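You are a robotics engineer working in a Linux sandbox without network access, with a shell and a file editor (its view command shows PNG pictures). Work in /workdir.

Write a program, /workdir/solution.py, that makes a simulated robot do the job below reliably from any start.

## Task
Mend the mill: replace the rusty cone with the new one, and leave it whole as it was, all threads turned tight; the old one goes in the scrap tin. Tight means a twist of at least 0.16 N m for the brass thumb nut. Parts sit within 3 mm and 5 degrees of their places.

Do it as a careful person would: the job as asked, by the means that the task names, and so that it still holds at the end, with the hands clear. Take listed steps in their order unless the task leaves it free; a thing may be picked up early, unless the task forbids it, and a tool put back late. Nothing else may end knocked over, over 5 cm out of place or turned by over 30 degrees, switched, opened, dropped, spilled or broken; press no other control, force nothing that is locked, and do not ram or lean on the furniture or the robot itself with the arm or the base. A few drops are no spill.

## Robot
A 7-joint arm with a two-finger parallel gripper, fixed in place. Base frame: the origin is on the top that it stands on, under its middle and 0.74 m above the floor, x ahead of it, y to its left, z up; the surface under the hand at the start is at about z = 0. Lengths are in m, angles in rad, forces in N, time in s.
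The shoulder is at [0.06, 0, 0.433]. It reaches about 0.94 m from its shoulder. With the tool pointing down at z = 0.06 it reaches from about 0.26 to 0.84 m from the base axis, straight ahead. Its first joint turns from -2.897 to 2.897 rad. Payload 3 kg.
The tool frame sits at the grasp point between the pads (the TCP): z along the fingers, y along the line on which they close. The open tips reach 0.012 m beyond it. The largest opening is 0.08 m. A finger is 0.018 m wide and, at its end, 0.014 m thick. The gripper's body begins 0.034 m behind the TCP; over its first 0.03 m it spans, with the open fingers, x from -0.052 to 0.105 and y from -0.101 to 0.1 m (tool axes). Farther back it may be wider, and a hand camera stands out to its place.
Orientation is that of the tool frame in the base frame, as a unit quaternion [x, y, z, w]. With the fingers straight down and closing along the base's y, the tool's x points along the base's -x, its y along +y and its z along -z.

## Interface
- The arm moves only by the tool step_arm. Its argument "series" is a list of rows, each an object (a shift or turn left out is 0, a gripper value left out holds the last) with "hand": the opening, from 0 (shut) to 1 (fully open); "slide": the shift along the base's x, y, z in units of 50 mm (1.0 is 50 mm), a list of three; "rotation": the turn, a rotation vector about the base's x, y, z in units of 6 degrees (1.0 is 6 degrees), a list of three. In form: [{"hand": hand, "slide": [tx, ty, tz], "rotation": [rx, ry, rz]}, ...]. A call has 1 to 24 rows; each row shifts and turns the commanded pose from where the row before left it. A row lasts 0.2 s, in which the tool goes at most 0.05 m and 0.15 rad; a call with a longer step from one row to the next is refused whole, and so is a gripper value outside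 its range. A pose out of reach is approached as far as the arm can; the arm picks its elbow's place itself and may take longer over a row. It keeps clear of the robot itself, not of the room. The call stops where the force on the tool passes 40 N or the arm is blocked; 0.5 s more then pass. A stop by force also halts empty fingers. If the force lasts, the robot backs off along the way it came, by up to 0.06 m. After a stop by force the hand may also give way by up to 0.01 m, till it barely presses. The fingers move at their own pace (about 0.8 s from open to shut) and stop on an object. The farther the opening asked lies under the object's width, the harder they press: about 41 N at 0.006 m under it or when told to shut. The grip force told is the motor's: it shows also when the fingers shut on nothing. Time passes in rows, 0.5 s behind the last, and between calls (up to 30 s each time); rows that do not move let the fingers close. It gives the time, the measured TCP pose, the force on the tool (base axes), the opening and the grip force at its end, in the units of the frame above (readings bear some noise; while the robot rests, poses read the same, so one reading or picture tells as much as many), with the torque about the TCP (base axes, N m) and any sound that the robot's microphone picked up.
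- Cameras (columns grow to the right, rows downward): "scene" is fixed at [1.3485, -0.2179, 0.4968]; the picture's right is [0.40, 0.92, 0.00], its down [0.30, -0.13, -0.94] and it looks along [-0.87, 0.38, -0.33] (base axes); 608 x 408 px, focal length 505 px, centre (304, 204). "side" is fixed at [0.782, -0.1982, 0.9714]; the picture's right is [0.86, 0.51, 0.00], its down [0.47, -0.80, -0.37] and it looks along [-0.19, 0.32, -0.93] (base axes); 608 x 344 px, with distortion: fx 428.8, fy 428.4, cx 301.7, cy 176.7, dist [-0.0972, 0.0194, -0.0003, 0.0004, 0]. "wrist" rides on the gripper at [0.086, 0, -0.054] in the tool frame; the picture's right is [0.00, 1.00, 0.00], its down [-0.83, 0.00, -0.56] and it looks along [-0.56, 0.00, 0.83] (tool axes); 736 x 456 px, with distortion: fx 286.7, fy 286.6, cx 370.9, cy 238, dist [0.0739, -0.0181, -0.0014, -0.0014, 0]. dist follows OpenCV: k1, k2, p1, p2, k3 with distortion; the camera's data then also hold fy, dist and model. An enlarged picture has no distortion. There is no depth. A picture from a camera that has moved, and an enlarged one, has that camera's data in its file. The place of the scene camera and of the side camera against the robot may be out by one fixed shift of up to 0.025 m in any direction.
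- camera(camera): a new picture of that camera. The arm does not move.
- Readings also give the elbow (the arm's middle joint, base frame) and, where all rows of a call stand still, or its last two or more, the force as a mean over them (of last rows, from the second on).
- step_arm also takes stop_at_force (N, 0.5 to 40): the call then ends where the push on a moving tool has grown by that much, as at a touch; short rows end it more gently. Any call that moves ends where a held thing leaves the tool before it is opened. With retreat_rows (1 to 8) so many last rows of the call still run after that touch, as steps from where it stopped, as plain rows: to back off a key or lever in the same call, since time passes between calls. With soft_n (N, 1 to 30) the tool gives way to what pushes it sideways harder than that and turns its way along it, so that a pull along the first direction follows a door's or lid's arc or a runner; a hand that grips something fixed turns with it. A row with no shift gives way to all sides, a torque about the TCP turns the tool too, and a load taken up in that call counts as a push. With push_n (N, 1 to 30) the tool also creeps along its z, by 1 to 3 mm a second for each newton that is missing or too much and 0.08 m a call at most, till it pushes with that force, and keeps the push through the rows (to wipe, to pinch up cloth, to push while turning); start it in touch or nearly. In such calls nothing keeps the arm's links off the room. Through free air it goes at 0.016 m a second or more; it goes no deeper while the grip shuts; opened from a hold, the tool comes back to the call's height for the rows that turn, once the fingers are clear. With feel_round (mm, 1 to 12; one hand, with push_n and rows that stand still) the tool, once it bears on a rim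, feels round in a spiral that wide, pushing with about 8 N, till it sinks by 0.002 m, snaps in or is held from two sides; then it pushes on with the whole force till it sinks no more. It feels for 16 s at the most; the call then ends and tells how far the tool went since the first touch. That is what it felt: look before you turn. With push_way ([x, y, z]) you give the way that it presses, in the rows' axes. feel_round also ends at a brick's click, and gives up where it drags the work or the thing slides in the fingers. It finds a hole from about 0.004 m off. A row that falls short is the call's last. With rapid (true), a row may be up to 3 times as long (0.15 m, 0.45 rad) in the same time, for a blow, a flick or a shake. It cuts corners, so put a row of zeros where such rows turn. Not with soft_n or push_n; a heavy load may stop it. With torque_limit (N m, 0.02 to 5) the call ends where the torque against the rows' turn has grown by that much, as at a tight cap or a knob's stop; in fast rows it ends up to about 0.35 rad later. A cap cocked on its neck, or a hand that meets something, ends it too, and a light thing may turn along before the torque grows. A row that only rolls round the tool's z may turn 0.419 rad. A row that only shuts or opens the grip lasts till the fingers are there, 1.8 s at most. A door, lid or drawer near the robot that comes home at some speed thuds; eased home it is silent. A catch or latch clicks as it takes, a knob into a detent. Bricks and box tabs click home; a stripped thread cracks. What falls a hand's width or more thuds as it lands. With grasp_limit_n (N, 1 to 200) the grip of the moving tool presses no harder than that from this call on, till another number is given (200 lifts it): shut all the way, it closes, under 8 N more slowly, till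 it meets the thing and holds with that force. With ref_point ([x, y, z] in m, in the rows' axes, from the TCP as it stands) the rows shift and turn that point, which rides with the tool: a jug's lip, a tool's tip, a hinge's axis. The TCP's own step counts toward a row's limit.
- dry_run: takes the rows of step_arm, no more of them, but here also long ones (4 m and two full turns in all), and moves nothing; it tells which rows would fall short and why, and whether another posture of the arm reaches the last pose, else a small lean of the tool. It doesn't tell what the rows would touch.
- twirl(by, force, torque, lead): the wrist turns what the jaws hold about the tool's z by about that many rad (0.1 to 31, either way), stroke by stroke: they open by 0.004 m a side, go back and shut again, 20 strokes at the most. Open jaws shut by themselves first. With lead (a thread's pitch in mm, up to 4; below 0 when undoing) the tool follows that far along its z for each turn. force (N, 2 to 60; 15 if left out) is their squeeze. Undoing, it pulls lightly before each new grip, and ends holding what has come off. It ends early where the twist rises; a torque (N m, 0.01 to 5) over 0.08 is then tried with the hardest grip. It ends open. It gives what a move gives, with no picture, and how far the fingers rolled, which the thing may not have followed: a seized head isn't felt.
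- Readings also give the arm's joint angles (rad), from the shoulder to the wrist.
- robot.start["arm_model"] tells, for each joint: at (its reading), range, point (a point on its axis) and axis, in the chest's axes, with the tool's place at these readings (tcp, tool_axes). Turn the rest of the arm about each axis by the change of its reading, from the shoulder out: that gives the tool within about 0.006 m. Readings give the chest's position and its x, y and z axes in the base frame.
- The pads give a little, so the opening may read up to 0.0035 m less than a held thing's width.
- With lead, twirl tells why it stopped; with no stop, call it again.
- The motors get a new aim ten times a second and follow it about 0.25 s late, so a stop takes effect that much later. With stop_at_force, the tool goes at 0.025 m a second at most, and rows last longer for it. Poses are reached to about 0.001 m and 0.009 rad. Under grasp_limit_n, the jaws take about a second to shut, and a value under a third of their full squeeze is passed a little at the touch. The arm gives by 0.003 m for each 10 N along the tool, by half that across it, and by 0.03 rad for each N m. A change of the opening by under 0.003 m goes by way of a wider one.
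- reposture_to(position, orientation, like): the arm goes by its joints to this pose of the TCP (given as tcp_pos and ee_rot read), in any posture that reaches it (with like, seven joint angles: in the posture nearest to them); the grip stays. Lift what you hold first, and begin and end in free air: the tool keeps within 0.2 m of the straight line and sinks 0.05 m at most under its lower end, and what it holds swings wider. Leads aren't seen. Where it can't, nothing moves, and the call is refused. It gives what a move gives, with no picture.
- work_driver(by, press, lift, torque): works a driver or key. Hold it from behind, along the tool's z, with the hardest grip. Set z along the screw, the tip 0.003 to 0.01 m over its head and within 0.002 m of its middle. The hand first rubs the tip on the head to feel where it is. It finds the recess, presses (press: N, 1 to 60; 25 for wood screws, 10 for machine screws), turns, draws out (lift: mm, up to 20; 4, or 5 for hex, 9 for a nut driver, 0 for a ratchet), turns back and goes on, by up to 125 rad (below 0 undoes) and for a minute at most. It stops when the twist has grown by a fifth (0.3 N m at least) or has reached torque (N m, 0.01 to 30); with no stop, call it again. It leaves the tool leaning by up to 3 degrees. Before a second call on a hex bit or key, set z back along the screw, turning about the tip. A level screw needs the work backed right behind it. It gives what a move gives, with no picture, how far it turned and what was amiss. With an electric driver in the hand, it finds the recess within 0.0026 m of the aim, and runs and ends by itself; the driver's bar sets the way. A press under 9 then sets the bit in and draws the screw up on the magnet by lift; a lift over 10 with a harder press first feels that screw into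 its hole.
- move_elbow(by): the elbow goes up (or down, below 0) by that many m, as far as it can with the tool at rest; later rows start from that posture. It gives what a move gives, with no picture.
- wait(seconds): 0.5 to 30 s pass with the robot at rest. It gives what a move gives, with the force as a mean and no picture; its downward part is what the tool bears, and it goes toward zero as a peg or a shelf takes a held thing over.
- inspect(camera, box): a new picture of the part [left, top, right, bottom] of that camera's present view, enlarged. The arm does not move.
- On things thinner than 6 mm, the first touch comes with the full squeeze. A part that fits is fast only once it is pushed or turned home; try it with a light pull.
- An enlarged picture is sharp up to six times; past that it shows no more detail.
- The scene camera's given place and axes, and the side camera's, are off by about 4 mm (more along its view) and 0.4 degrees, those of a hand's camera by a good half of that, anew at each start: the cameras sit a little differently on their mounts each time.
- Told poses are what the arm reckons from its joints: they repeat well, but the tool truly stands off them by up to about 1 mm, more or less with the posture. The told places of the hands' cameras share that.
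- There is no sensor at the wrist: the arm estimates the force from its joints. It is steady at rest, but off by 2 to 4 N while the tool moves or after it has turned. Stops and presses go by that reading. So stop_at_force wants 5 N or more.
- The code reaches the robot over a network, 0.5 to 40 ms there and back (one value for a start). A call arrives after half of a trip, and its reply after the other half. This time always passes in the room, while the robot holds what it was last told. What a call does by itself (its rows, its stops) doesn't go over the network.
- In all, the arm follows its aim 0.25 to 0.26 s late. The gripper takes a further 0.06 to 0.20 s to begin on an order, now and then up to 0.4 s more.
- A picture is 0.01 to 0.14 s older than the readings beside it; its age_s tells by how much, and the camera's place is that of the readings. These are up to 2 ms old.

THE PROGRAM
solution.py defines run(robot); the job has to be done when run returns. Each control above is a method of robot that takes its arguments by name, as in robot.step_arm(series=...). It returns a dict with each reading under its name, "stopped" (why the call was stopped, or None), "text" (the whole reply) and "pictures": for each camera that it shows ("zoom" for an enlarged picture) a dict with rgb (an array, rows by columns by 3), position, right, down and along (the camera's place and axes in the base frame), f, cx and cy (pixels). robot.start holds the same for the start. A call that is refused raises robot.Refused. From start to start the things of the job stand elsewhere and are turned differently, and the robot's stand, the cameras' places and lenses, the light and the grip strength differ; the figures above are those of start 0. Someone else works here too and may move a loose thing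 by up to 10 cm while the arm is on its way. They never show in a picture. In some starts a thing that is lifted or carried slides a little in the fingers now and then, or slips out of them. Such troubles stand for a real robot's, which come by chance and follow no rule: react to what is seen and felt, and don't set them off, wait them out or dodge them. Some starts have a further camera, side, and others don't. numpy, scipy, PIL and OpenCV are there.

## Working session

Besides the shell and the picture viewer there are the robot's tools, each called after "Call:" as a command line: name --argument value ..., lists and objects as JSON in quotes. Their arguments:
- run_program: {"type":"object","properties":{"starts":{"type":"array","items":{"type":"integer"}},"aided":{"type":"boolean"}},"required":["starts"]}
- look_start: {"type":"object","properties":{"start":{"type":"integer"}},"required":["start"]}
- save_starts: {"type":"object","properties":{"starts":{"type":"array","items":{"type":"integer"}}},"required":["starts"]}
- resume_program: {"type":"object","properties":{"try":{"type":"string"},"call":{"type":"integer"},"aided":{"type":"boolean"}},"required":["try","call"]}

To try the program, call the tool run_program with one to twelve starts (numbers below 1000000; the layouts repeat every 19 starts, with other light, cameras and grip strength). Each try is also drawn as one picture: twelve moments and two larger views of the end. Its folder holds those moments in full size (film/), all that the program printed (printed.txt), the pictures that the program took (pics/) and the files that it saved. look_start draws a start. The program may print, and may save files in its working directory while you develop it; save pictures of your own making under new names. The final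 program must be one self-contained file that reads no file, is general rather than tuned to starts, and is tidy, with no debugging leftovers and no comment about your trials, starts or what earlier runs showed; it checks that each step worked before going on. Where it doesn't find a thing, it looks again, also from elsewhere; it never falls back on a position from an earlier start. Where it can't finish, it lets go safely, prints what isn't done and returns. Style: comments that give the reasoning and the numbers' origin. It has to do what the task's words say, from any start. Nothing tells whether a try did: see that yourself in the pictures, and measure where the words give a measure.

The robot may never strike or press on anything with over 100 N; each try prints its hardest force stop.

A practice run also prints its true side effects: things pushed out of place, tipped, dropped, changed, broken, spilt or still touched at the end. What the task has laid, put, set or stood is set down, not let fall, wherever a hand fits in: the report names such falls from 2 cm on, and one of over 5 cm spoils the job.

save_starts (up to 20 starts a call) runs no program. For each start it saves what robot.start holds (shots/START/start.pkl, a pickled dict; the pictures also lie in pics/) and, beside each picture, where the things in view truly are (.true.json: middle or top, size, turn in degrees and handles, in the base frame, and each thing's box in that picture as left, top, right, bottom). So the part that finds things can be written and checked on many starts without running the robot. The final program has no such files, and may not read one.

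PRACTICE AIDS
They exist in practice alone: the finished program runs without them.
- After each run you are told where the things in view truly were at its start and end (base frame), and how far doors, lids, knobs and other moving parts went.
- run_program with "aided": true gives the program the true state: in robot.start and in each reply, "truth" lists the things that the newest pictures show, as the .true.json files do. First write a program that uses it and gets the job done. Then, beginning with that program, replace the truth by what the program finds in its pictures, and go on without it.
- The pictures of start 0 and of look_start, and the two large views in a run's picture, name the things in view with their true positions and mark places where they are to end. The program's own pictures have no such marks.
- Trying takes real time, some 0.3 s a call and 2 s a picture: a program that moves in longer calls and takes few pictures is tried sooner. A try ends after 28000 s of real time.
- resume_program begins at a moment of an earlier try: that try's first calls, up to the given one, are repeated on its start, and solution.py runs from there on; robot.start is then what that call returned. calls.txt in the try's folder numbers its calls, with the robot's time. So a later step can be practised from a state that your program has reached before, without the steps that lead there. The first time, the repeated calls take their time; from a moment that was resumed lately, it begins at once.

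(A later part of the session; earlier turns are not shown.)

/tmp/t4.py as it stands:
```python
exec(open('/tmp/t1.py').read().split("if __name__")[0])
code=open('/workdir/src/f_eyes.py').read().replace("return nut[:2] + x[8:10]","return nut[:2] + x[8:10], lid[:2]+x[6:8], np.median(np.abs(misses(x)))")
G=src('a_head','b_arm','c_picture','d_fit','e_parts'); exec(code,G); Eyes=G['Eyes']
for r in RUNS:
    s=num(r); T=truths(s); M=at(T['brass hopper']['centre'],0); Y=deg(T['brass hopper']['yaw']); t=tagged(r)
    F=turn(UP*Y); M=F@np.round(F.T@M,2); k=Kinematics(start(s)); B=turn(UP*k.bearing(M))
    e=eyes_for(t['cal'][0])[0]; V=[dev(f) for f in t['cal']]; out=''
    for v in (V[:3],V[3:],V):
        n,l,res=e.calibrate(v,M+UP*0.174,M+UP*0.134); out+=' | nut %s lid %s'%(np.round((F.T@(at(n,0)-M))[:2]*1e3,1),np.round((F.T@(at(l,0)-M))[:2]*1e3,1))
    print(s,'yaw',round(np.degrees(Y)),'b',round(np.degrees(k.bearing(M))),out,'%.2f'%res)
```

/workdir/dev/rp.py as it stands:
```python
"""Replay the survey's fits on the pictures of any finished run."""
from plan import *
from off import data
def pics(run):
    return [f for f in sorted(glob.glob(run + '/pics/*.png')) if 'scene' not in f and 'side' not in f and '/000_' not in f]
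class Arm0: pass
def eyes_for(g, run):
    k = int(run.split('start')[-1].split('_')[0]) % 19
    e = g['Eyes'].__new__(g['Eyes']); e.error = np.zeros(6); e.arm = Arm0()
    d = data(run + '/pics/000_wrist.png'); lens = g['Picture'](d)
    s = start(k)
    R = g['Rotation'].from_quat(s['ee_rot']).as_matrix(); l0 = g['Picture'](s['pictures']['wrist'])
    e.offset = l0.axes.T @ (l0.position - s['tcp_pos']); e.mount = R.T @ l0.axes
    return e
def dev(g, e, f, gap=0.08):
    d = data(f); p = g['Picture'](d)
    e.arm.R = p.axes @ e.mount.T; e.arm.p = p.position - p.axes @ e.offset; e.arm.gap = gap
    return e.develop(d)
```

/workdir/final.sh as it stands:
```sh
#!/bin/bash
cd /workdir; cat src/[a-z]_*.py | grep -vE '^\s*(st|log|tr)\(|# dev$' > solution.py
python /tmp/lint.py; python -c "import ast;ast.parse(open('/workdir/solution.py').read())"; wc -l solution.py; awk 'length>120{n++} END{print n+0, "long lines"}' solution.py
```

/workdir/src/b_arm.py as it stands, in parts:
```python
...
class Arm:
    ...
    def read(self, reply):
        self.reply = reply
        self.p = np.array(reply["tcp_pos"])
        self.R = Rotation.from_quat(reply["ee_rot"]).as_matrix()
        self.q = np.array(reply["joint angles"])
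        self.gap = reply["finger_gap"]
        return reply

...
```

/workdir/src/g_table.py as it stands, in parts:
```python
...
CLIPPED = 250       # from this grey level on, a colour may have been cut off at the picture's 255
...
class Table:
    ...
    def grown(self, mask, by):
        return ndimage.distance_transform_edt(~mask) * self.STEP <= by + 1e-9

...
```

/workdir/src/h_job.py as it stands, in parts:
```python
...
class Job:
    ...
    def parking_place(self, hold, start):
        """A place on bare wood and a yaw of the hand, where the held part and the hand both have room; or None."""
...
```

```bash
cd /workdir && cmp solution.py bak/final5.py && echo same && cat src/g_table.py && cat dev/tm4.py && cat dev/t4.py
```

```text
same


# ---------------------------------------------------------------------------------------------
# The table: where it is bare, and where the hand has room
# ---------------------------------------------------------------------------------------------

TALL = 0.28         # what isn't table or a known part counts as being as tall as the leaflet
CLIPPED = 250       # from this grey level on, a colour may have been cut off at the picture's 255

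# The hand as balls (x, y, z, radius) in the tool frame: palm, box, camera with its bracket, wrist.
HAND = np.array([(0, y, z, 0.022) for y in np.linspace(-0.08, 0.08, 7) for z in (-0.055, -0.09)]
                + [(-0.04, 0, -0.066, 0.022), (0.094, 0, -0.071, 0.022), (0.06, 0, -0.1, 0.02),
                   (0, 0, -0.15, 0.06), (0, 0, -0.22, 0.07)])


def hand_balls(tcps, yaw, lean, opening):
    """Middles and radii of the balls that make up the hand and its fingers, for each place of the TCP."""
    fingers = [(0, side * (opening / 2 + y), z, 0.011)
               for side in (-1, 1) for y, z in ((0.005, 0.002), (0.016, -0.022))]
    balls = np.vstack([HAND, fingers])
    return np.asarray(tcps)[..., None, :] + balls[:, :3] @ hand_axes(yaw, lean).T, balls[:, 3]


def headroom(height, lean):
    """How far the hand's body keeps off the table, beyond 4 mm, with the TCP at that height."""
    return np.min(height + HAND[:, :3] @ hand_axes(0, lean)[2] - HAND[:, 3]) - 0.004


def tint(rgb, near):
    """Red against green and green against blue, less what is usual for the cells `near` that aren't clipped.

    The terms in green undo the camera's paling of bright things.
    """
    log, green = np.log(rgb + 8), rgb[..., 1] - 200
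    steps = [log[..., i] - log[..., i + 1] + paling * green for i, paling in enumerate((0.001, 0.0017))]
    return [step - np.median(step[near & (rgb[..., i] < CLIPPED)]) for i, step in enumerate(steps)]


class Table:
    """Maps of the table round the mill, in cells of STEP out to REACH.

    bare: wood with nothing on it.  top: the table with what stands on it.  floor: beyond the table's edge.
    room: the distance from the end of the bare wood.  air: that from anything that may stand in the hand's way.
    """
    STEP, REACH = 0.005, 0.55

    def __init__(self, mill, pictures):
        """Map the bare wood round the mill from pictures in which the mill itself is blanked."""
        self.mill, self.cells = mill, grid(mill, self.REACH, self.STEP)
        self.distance = np.linalg.norm(self.cells - mill, axis=-1)
        wood, red, seen = 0, 0, 0
        for picture in pictures:
            rgb = picture.sample(self.cells, 1.0)
            # Most of what lies round the mill is table. Paper and tin are colder than it, the floor is redder.
            redder, yellower = tint(rgb, self.distance < 0.22)
            # In bright light red is clipped and may be more than it reads; once green is too, any cell may be wood.
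            glaring = rgb[..., 0] >= CLIPPED
            redder[glaring] = np.maximum(redder[glaring], 0)
            warmer = redder + yellower
            alike = (warmer > np.where(glaring, -0.05, -0.07)) & (warmer < 0.11) & (redder > -0.04) & (redder < 0.055)
            wood, red = wood + alike, red + ((warmer > -0.07) & (redder > 0.055))
            seen = seen + (alike | (rgb[..., 1] < CLIPPED))
        most = np.maximum(0.6 * seen, 1)
        # The mill's plate reaches out to 0.11 m. Close the specks of grain and glare, then keep only the wood that
        # hangs together with it: the leaflet's print has scraps of the same colour.
        self.bare = self.closed((wood >= most) | (self.distance < 0.112), 0.005) & (self.distance < self.REACH - 0.01)
        labels = ndimage.label(self.shrunk(self.bare, 0.02))[0]
        self.bare &= self.grown(labels == labels[len(labels) // 2, len(labels) // 2], 0.025)
        self.floor = self.grown(self.shrunk(self.closed(red >= most, 0.025) & (self.distance < 0.5), 0.08), 0.08)
        self.top = self.grown(self.closed(self.bare, 0.11), 0.015)      # closes over the tin, which is 0.17 m across
        self.update([])

    def grown(self, mask, by):
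        return ndimage.distance_transform_edt(~mask) * self.STEP <= by + 1e-9

    def shrunk(self, mask, by):
        return ~self.grown(~mask, by)

    def closed(self, mask, by):
        return self.shrunk(self.grown(mask, by), by)

    def signed(self, mask):
        """The distance of each cell from the mask's border; below 0 outside."""
        return (ndimage.distance_transform_edt(mask) - ndimage.distance_transform_edt(~mask)) * self.STEP

    def update(self, parts):
        """These parts are known by name from now on, so they are taken out of the map."""
        for solid in [solid for part in parts for solid in part.placed()]:
            self.bare |= (solid.beside(self.cells) < 0.022) & self.top
        self.room = self.signed(self.bare)
        self.air = self.signed(self.closed(self.bare | self.floor, 0.025))      # knots and shadows are flat

    def block(self, place):
        """Something unknown is in the way here."""
        self.bare &= np.linalg.norm(self.cells - at(place, 0), axis=-1) > 0.04
        self.update([])

    def lookup(self, field, points):
        index = np.round((np.asarray(points)[..., :2] - self.cells[0, 0, :2]) / self.STEP).astype(int)
        index = np.clip(index, 0, len(field) - 1)
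        return field[index[..., 0], index[..., 1]]

    def clearance(self, centres, radius, solids, slope=0.0):
        """Least distance of a set of balls from the solids and from all that isn't table.

        With a `slope`, the latter leans back so much per metre of height, from a foot that the map's blur widens.
        """
        beside = self.lookup(self.air, centres) + slope * (centres[..., 2] + 0.025)
        gaps = np.hypot(np.maximum(beside, 0), np.maximum(centres[..., 2] - TALL, 0))
        gaps = np.where(gaps > 0, gaps, beside)
        for solid in solids:
            beside, above = solid.beside(centres), centres[..., 2] - solid.top
            outside = np.hypot(np.maximum(beside, 0), np.maximum(above, 0))
            gaps = np.minimum(gaps, outside + np.minimum(np.maximum(beside, above), 0))
        return (gaps - radius).min(-1)

    def peril(self, feet, solids, shoulder):
        """The share of the straight rolls from each of these places that end on the floor or out of the arm's reach.

        A hopper on its side rolls round a circle 0.2 m across and a bounce adds to that, so rolls are up to 0.3 m long.
        """
        # The arm can take things from 0.24 to 0.82 m off its shoulder's axis. The map rounds off the floor's ends.
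        lost = np.abs(np.linalg.norm((self.cells - shoulder)[..., :2], axis=-1) - 0.53) > 0.29
        lost |= self.grown(self.floor, 0.15) & ~self.top
        walls = np.any([(self.air < 0) & ~lost] + [solid.beside(self.cells) < 0.02 for solid in solids], 0)
        rolls = feet[:, None] + np.linspace(0, ring(np.zeros(3), 0.3), 16)[:, None]
        stopped = np.maximum.accumulate(self.lookup(walls, rolls))
        return np.maximum.accumulate(self.lookup(lost, rolls) & ~stopped).mean((0, 2))

    def standing_room(self, part, feet, yaw, solids):
        """Least distance of the part, standing at each of these places, from the wood's end and the solids."""
        gaps = []
        for own in part.solids:
            centres = feet + own.x * heading(yaw)
            gaps.append(self.lookup(self.room, centres) - own.radius)
            gaps += [solid.beside(centres) - own.radius for solid in solids]
        return np.min(gaps, 0)
from tm import *
code = ''.join(l for f in sorted(glob.glob('/workdir/src/[a-z]_*.py')) for l in open(f) if not re.match(r'\s*(st|log|tr)\(', l) and not l.rstrip().endswith('# dev'))
A="            wood, red = wood + alike,"
def glare(blue,dark,size): return [(A,"            alike |= (rgb[..., 1] >= CLIPPED) & (rgb[..., 2] < %d) & ~self.grown(rgb[..., 1] < %d, %g)\n"%(blue,dark,size)+A)]
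V={'now':[],'a':glare(228,0,0.001),'b':glare(250,190,0.025),'c':glare(242,190,0.025),'d':glare(256,190,0.035)}
ref=pickle.load(open('/tmp/ref.pkl','rb'))
def expo(d,mode,rng):
    top=d['top'].astype(np.float32)
    if mode==0: return top
    out=[]
    cast=np.exp(rng.normal(0,0.03,3))
    for a in top:
        gain=rng.uniform(1.0,1.25) if mode==1 else rng.uniform(0.6,1.0)
        if np.nanmean(a[...,0]>250)>0.1: gain=1; 
        out.append(np.where(a>253,a,np.minimum(a*gain*cast,255)))
    return out
def var(name):
    c=code
    for a,b in V[name]:
        assert a in c; c=c.replace(a,b)
    g={}; exec(compile(c,'src','exec'),g); txt=[]
    for mode in (0,1):
        rng=np.random.default_rng(mode); R=[]
        for d in cached():
            t=g['Table'](d['mill'],[Pic(a) for a in expo(d,mode,rng)]); r=ref[d['s']%19]; near=t.distance<0.4
            parts=pickle.load(open(SURV[d['s']%19],'rb'))['parts']
            ok=all(t.lookup(t.top,parts[i][0]) for i in (5,6))
            R.append((round(float((r&~t.bare&near).sum()/(r&near).sum()),2),round(float((t.bare&~t.grown(r,0.015)&near).sum()/(r&near).sum()),3),d['s'],ok))
        txt.append('%-8s mode %d lost %2d miss %.3f %s extra %.4f %s'%(name,mode,sum(not r[3] for r in R),np.mean([r[0] for r in R]),[(r[0],r[2]) for r in sorted(R,key=lambda r:-r[0])[:4]],np.mean([r[1] for r in R]),[(r[1],r[2]) for r in sorted(R,key=lambda r:-r[1])[:3]]))
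    return '\n'.join(txt)
if __name__=='__main__':
    import warnings; warnings.simplefilter('ignore')
    with Pool(2) as P: print('\n'.join(P.map(var,sys.argv[1:] or list(V),chunksize=1)))
from mkres import *
g=load(); deg=np.radians
j=survey('/workdir/runs/'+sys.argv[1],g); j.kept=[]
print(j.mill, j.tin.foot, j.new.foot)
place=j.parking_place(g['Hold'](j.hopper,j.hopper.grip.lean),j.mill_yaw); print('hopper',place)
j.kept=[g['Solid'](*place[0][:2],0.07,0.047)] if place else []
print(park_all(g,j,3)) if not setattr(j.table,'inland',-j.table.signed(j.table.floor)) else 0
print([p.foot for p in j.parts[:3]])
im=draw(j,[g['ring'](place[0],0.07,60)] if place else [])
a=np.clip(j.table.air*2000,0,255).astype(np.uint8)[20:-20,20:-20][::-1,::-1]
tiles=[cv2.resize(x,(456,456),interpolation=0) for x in (im,np.dstack([a]*3))]
ps=[cv2.imread(f)[...,::-1] for f in pics('/workdir/runs/'+sys.argv[1])[7:10]]
out=np.vstack([np.hstack(tiles+[np.zeros((456,192,3),np.uint8)]),np.hstack([cv2.resize(p,(368,228)) for p in ps])])
cv2.imwrite('/workdir/m.png',out[...,::-1])
```

```bash
cd /workdir && ls src && grep -n "kept" src/*.py && grep -n "def parking_place" -A60 src/*.py | cut -d- -f3- | head -120; grep -n "def park(" -A45 src/*.py | cut -d- -f3-
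```

```text
a_head.py
b_arm.py
c_picture.py
d_fit.py
e_parts.py
f_eyes.py
g_table.py
h_job.py
src/h_job.py:7:ROLLS = np.array([1.3, -0.8, -2.9])     # ends and middle of the last joint's range, kept 0.7 rad off its stops
src/h_job.py:25:        self.kept = []                              # room on the table that is kept free, as solids
src/h_job.py:504:        part, table, solids, ranked = hold.part, self.table, self.solids(hold.part) + self.kept, []
src/h_job.py:781:        # The hopper comes off last but needs the most sheltered place, so that is kept free, with 26 mm round it.
src/h_job.py:783:        self.kept = [Solid(*place[0][:2], 0.07, self.hopper.height)] if place else []
src/h_job.py:788:        self.kept = []
src/h_job.py:502:    def parking_place(self, hold, start):
        """A place on bare wood and a yaw of the hand, where the held part and the hand both have room; or None."""
        part, table, solids, ranked = hold.part, self.table, self.solids(hold.part) + self.kept, []
        if self.in_mill(self.rusty):        # it will stand in the tin by the time the part is picked up again
            solids.append(Solid(*self.tin.foot[:2], 0.015, TIN_FLOOR + self.rusty.height))
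        feet = grid(self.mill, 0.34, 0.015).reshape(-1, 3)
        feet = feet[table.lookup(table.room, feet) > 0.02]
        feet = feet[table.lookup(table.air, np.linspace(feet, self.mill, 12)).min(0) > 0.04]
        # Merits are in metres of room for the hand. Near the mill is best, but a part that slips must not roll out
        # of reach (large round ones roll farthest), nor fall onto other things on its way: a cone topples at a nudge.
        merit = 0.1 * np.minimum(table.lookup(table.room, feet), 0.08) - 0.09 * np.linalg.norm(feet - self.mill, axis=1)
        rolls = {self.hopper: 0.5, self.lid: 0.25, self.nut: 0.15, self.crank: 0.05}.get(part, 0.2)
        merit -= rolls * table.peril(feet, solids, self.kin.shoulder)
        for other in self.others(part):
            if not self.in_mill(other):
                passes = np.linalg.norm(np.linspace(feet, self.mill, 12) - at(other.foot, 0), axis=-1).min(0)
                merit += (0.07 if other in (self.new, self.tin) else 0.03) * np.minimum(passes, 0.18)
        for way in start + wrap(np.arange(12) * deg(30)):
            tcps = hold.tcp(feet, way)
            room = np.min([table.clearance(*hand_balls(places, way, hold.lean, hold.opening + 0.01), solids)
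                           for places in (tcps, tcps - BACK * hand_axes(way, hold.lean)[:, 2])], 0)
            room = np.minimum(room, table.standing_room(part, feet, way + hold.twist, solids) - 0.005)
            # The joints are at ease with the wrist (0.2 m behind the TCP) 0.42 to 0.7 m from the shoulder's axis.
            wrists = tcps - 0.2 * hand_axes(way, hold.lean)[:, 2] - self.kin.shoulder
            strain = np.maximum(np.abs(np.linalg.norm(wrists[:, :2], axis=1) - 0.56) - 0.14, 0)
            yaws = self.wound(way, feet.T)
            # The less the hand turns, the less the load is swung about.
            scores, room = merit - 0.2 * strain - 0.008 * np.abs(yaws - start), np.minimum(room, 0.025)
            fits = (room > 0.008) & (strain < 0.08) & (np.abs(self.kin.bearing(feet.T) - yaws - ROLLS[1]) < STROKE / 2)
            ranked += [(scores[i] + room[i], room[i], i, yaws[i]) for i in np.flatnonzero(fits)]
        # The forearm and the joints are slow to judge, and can only lower a score: so take the best first.
        best, place, usual, holds = -np.inf, None, Hold(part, part.grip.lean), [hold]
        if hold.tilt:       # it will be stood up from there, with the hand leaning its way
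            holds.append(Hold(part, np.sign(hold.tilt) * deg(30), Grip(hold.grip, hold.width, hold.opening)))
        for score, room, i, yaw in sorted(ranked, reverse=True)[:600]:
            if score <= best:
                break
            left, ease = np.min([self.judge(each, feet[i], yaw, solids) for each in holds], 0)
            score -= max(room - left, 0) + 0.04 * max(0.4 - ease, 0)
            if score > best and left > 0.008 and ease > 0.2:
                again = self.way_to_grip(usual, feet[i], yaw + hold.twist, solids)      # it is picked up there again
                if again is not None and self.judge(usual, feet[i], again, solids)[0] > 0.008:
                    best, place = score, (feet[i], yaw)
        return place

    def park(self, wish=None):
        """Stand the held part on the table, with the hand's yaw near to what it is or to the one wished for."""
        # If it bears too high at a second place as well, nothing is in the way, but it hangs askew in the fingers.
        for early in (0.005, 0.04, 0.04):
            place = self.parking_place(self.hold, self.arm.yaw if wish is None else wish)
            if not place:
                break
            if self.set_down(*place, early):
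                return True
            self.table.block(place[0])
        raise Trouble("there is no room to set down the %s" % self.hold.part.name)

    def carry(self, part, deliver, lean=None):
        """Take a part and deliver it, again if it slips out on the way. Gives what `deliver` gives."""
        lost = None
        for _ in range(6):
src/h_job.py:547:    def park(self, wish=None):
        """Stand the held part on the table, with the hand's yaw near to what it is or to the one wished for."""
        # If it bears too high at a second place as well, nothing is in the way, but it hangs askew in the fingers.
        for early in (0.005, 0.04, 0.04):
            place = self.parking_place(self.hold, self.arm.yaw if wish is None else wish)
            if not place:
                break
            if self.set_down(*place, early):
                return True
            self.table.block(place[0])
        raise Trouble("there is no room to set down the %s" % self.hold.part.name)

    def carry(self, part, deliver, lean=None):
        """Take a part and deliver it, again if it slips out on the way. Gives what `deliver` gives."""
        lost = None
        for _ in range(6):
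            try:
                if not self.arm.holding:
                    self.find(part, lambda: self.pick(part, part.grip.lean if lean is None else lean), lost)
                return deliver() if self.arm.holding else True
            except Dropped as slip:
                say(slip)
                st(self.arm, 'DROP')
                part.yaw, lost = self.arm.yaw + self.hold.twist, self.hold.foot(self.arm.p, self.arm.yaw)
                self.arm.fingers(self.hold.opening)
        raise Trouble("the %s keeps slipping out of the fingers" % part.name)

    # ----- The scrap tin -----

    def in_tin(self, point):
        """True if the point is inside the tin, 8 mm or more from its walls."""
        tin = self.tin
        return tin.foot is not None and np.all(np.abs((point - tin.foot) @ turn(UP * tin.yaw)) < (0.055, 0.045, 0.035))

    def tin_place(self, hold):
        """A place on the tin's floor, as near its middle as the arm's reach allows, and the hand's yaw; or None."""
        tin, ranked = self.tin, []
        inward = -heading(self.kin.bearing(tin.foot))
        for shift in (0.0, 0.024):      # the floor's shorter half is 0.052 m, the cone's radius 0.018 m
            foot = at(tin.foot + shift * inward, TIN_FLOOR)
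            for yaw in self.kin.bearing(foot) - np.linspace(ROLLS[0], ROLLS[2], 15):
                room, ease = self.judge(hold, foot, yaw, self.solids(hold.part))
                if room > 0.005:
                    ranked.append((min(room, 0.03) + 0.04 * min(ease, 0.7) - 0.2 * shift, tuple(foot), yaw))
        return (np.array(max(ranked)[1]), max(ranked)[2]) if ranked else None
```

```bash
cd /workdir && cat dev/tm.py && cat dev/mkres.py && tail -20 runs/089_start9007/printed.txt
```

```text
from rp import *
import os
from multiprocessing import Pool
class Pic:
    def __init__(s,a): s.a=a.astype(np.float32)
    def sample(s,*a): return s.a
def cached(): return sorted((pickle.load(open(f,'rb')) for f in glob.glob('/tmp/cache/*.pkl')),key=lambda d:(d['s']%19,d['s']))
def maps(g,D): return [g['Table'](d['mill'],[Pic(a) for a in d['top']]) for d in D]
if __name__=='__main__':
    g=load(); D=cached(); T=maps(g,D)
    ref={k:np.mean([t.bare for t,d in zip(T,D) if d['s']%19==k],0)>0.5 for k in range(19)}
    if not os.path.exists('/tmp/ref.pkl'): pickle.dump(ref,open('/tmp/ref.pkl','wb'))
    ref=pickle.load(open('/tmp/ref.pkl','rb'))
    R=[]
    for t,d in zip(T,D):
        r=ref[d['s']%19]; near=t.distance<0.4
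        R.append((round(float((r&~t.bare&near).sum()/(r&near).sum()),3),round(float((t.bare&~t.grown(r,0.015)&near).sum()/(r&near).sum()),3),d['s'],t,d))
    print('missing',[(r[0],r[2]) for r in sorted(R,key=lambda r:-r[0])[:14]], np.mean([r[0] for r in R]))
    print('extra',[(r[1],r[2]) for r in sorted(R,key=lambda r:-r[1])[:14]], np.mean([r[1] for r in R]))
    tiles=[]
    for r in sorted(R,key=lambda r:-r[0])[:4]+sorted(R,key=lambda r:-r[1])[:2]:
        t,d=r[3:]; rf=ref[d['s']%19]
        im=np.dstack([t.bare*255,rf*255,t.floor*255])
        tiles+=[np.nan_to_num(a.astype(np.float32))[::-1,::-1] for a in d['top']]+[im[::-1,::-1]]
    sheet(tiles,8,scale=0.8)
"""mkres.py RUN 'python body' -> dev/eres.py: rebuilds the survey of a finished run for a resumed try."""
from rp import *
import zlib, base64, json, os
def survey(run, g):
    e=eyes_for(g,run); fs=pics(run); k=int(re.search(r'start(\d+)',run)[1])%19; at=g['at']
    d=pickle.load(open(SURV[k],'rb')); mill=at(d['mill'],0)
    views=[dev(g,e,f) for f in fs[4:7]]
    ax=e.calibrate(views,at(mill,0.174),at(mill,0.134))
    j=g['Job'](Fake(k)); j.mill=j.body.foot=at(ax,0); j.mill_yaw=d['yaw']
    for p,(f,y) in zip(j.parts,d['parts']): p.foot,p.yaw=f,y
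    for p in j.parts[:5]: p.foot=j.mill+g['UP']*p.seat
    j.body.foot=j.mill
    tin,new=j.tin.foot,j.new.foot; j.tin.foot=j.new.foot=None
    j.table=g['Table'](j.mill,j.blanked([dev(g,e,f) for f in fs[7:10]])); j.tin.foot,j.new.foot=tin,new; j.table.update([j.tin,j.new])
    near=[f for f in fs[10:22] if 'zoom' in f and abs(json.load(open(f.replace('.png','.json')))['position'][2]-0.269)<0.006][:3]
    ax=e.calibrate(views+[dev(g,e,f,0.05) for f in near],at(ax,0.174),at(ax,0.134)); j.mill=j.body.foot=at(ax,0)
    for p in j.parts[:5]: p.foot=j.mill+g['UP']*p.seat
    j.eyes=e
    return j
if __name__=='__main__':
    j=survey('/workdir/runs/'+sys.argv[1],load())
    d=dict(mill=j.mill,tmill=j.table.mill,yaw=j.mill_yaw,error=j.eyes.error,table={k:getattr(j.table,k) for k in('bare','top','floor')},parts=[(p.foot,p.yaw) for p in j.parts])
    body=''.join('    '+l+'\n' for l in sys.argv[2].strip('\n').split('\n'))
    open('/workdir/dev/eres.py','w').write('''
import zlib, base64
def _run0(robot):
    d = pickle.loads(zlib.decompress(base64.b85decode(%r)))
    j = Job(robot); a = j.arm; j.mill, j.mill_yaw, j.eyes.error, j.tight = d['mill'], d['yaw'], d['error'], 0.174
    t = j.table = Table.__new__(Table); t.mill = d['tmill']; t.cells = grid(t.mill, t.REACH, t.STEP); t.distance = np.linalg.norm(t.cells - t.mill, axis=-1)
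    t.__dict__.update(d['table']); t.update([])
    for p, (f, y) in zip(j.parts, d['parts']): p.foot, p.yaw = f, y
    def put(p, x, y, z, yaw): p.foot, p.yaw = np.array([x, y, z]) - (0.035 * heading(deg(yaw)) if p is j.crank else 0), deg(yaw)
''' % base64.b85encode(zlib.compress(pickle.dumps(d))).decode() + body)
Stopped: there is no room to set down the lid. Not done: taking off the nut, the crank, the lid and the hopper; putting the rusty cone in the tin; fitting the new cone, the hopper, the lid and the crank; screwing the nut on; tightening the nut.
```

```bash
cd /workdir && python - <<'E'
import re
p='src/g_table.py'; s=open(p).read()
a="""            # In bright light red is clipped and may be more than it reads; once green is too, any cell may be wood.
"""
b="""            # In bright light red is clipped and may be more than it reads.
"""
assert a in s; s=s.replace(a,b)
a="""            wood, red = wood + alike, red"""
b="""            # Once green is too, the colour tells nothing. But paper has print on it and the tin has shaded walls, so
            # glare with nothing dark (under 190) within 35 mm counts as wood; other glare has no vote.
            alike |= (rgb[..., 1] >= CLIPPED) & ~self.grown(rgb[..., 1] < 190, 0.035)
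            wood, red = wood + alike, red"""
assert a in s; s=s.replace(a,b); open(p,'w').write(s)
p='src/h_job.py'; s=open(p).read()
a="""        for early in (0.005, 0.04, 0.04):
            place = self.parking_place(self.hold, self.arm.yaw if wish is None else wish)
            if not place:
                break
"""
b="""        for early in (0.005, 0.04, 0.04):
            start = self.arm.yaw if wish is None else wish
            place = self.parking_place(self.hold, start)
            if not place and self.kept:     # better a less sheltered place for a later part than none for this one
                self.kept = []
                place = self.parking_place(self.hold, start)
            if not place:
                break
"""
assert a in s; s=s.replace(a,b); open(p,'w').write(s)
E
cd dev && time python tm.py 2>&1 | grep -v Warn | tail -5; cat rp.py | head -60
```

```text
missing [(0.184, 5309), (0.09, 67), (0.064, 4212), (0.062, 5308), (0.058, 4207), (0.057, 8012), (0.055, 9007), (0.053, 1001), (0.05, 106), (0.048, 64), (0.041, 3112), (0.038, 8010), (0.038, 7005), (0.037, 7009)] 0.013778443113772456
extra [(0.034, 9012), (0.022, 7010), (0.021, 8007), (0.02, 4209), (0.02, 202), (0.019, 216), (0.019, 48), (0.016, 1001), (0.014, 100), (0.014, 32), (0.013, 64), (0.013, 201), (0.013, 70), (0.012, 29)] 0.00392814371257485
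"""Replay the survey's fits on the pictures of any finished run."""
from plan import *
from off import data
def pics(run):
    return [f for f in sorted(glob.glob(run + '/pics/*.png')) if 'scene' not in f and 'side' not in f and '/000_' not in f]
class Arm0: pass
def eyes_for(g, run):
    k = int(run.split('start')[-1].split('_')[0]) % 19
    e = g['Eyes'].__new__(g['Eyes']); e.error = np.zeros(6); e.arm = Arm0()
    d = data(run + '/pics/000_wrist.png'); lens = g['Picture'](d)
    s = start(k)
    R = g['Rotation'].from_quat(s['ee_rot']).as_matrix(); l0 = g['Picture'](s['pictures']['wrist'])
    e.offset = l0.axes.T @ (l0.position - s['tcp_pos']); e.mount = R.T @ l0.axes
    return e
def dev(g, e, f, gap=0.08):
    d = data(f); p = g['Picture'](d)
    e.arm.R = p.axes @ e.mount.T; e.arm.p = p.position - p.axes @ e.offset; e.arm.gap = gap
    return e.develop(d)
real	0m6.544s
user	0m6.323s
sys	0m0.428s
```

```bash
cd /workdir && grep -n "def sheet" -A10 dev/*.py | head -20; ls -t *.png | head -3
```

```text
dev/off.py:24:def sheet(tiles, cols, out='/workdir/m.png', scale=1):
dev/off.py-25-    tiles = [np.clip(t, 0, 255).astype(np.uint8) if t.ndim == 3 else np.dstack([np.clip(t, 0, 255).astype(np.uint8)] * 3) for t in tiles]
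dev/off.py-26-    h = max(t.shape[0] for t in tiles); w = max(t.shape[1] for t in tiles)
dev/off.py-27-    tiles = [np.pad(t, ((0, h - t.shape[0] + 2), (0, w - t.shape[1] + 2), (0, 0))) for t in tiles]
dev/off.py-28-    while len(tiles) % cols: tiles.append(0 * tiles[0])
dev/off.py-29-    im = np.vstack([np.hstack(tiles[i:i + cols]) for i in range(0, len(tiles), cols)])[:, :, ::-1]
dev/off.py-30-    if scale != 1: im = cv2.resize(im, None, fx=scale, fy=scale, interpolation=cv2.INTER_AREA if scale < 1 else cv2.INTER_LINEAR)
dev/off.py-31-    cv2.imwrite(out, im)
m.png
m2.png
m_wrist1.png
```

View /workdir/m.png

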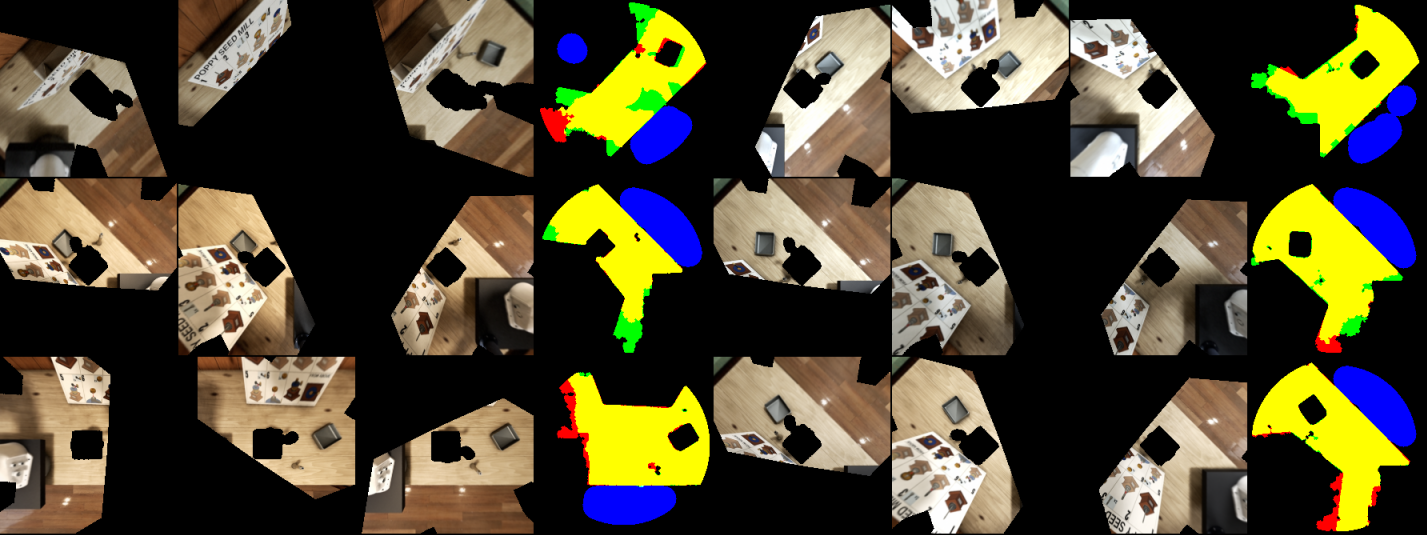

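```bash
cd /workdir/dev && time python t4.py 089_start9007 2>&1 | tail -8; cd .. && ./final.sh && cp solution.py bak/final6.py && rm -rf bak/src13 && cp -r src bak/src13 && diff bak/final5.py bak/final6.py
```

```text
[0.5007 0.1194 0.    ] [0.75   0.2383 0.    ] [0.686  0.1029 0.    ]
hopper (array([0.6357, 0.0444, 0.    ]), np.float64(-1.0646508437165416))
[(np.float64(0.105), np.float64(0.15074813431681336), np.float64(0.026715368176899408)), (np.float64(0.135), np.float64(0.2683281572999748), np.float64(0.02883355615585341)), (np.float64(0.12041594578792296), np.float64(0.14773286702694158), np.float64(0.015403360558464897))]
[array([ 0.5157, -0.0306,  0.    ]), array([ 0.7407, -0.0006,  0.    ]), array([ 0.4407, -0.0156,  0.    ])]
unused top ['run']
unused methods []
unread attrs set()
unused local posed {'eye'}
UNDEFINED top angle
UNDEFINED top x
UNDEFINED top y
UNDEFINED top z
1856 solution.py
0 long lines
961c961
<             # In bright light red is clipped and may be more than it reads; once green is too, any cell may be wood.
---
>             # In bright light red is clipped and may be more than it reads.
965a966,968
>             # Once green is too, the colour tells nothing. But paper has print on it and the tin has shaded walls, so
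>             # glare with nothing dark (under 190) within 35 mm counts as wood; other glare has no vote.
>             alike |= (rgb[..., 1] >= CLIPPED) & ~self.grown(rgb[..., 1] < 190, 0.035)
1585c1588,1592
<             place = self.parking_place(self.hold, self.arm.yaw if wish is None else wish)
---
>             start = self.arm.yaw if wish is None else wish
>             place = self.parking_place(self.hold, start)
>             if not place and self.kept:     # better a less sheltered place for a later part than none for this one
>                 self.kept = []
>                 place = self.parking_place(self.hold, start)
real	0m5.164s
user	0m5.301s
sys	0m0.064s
```

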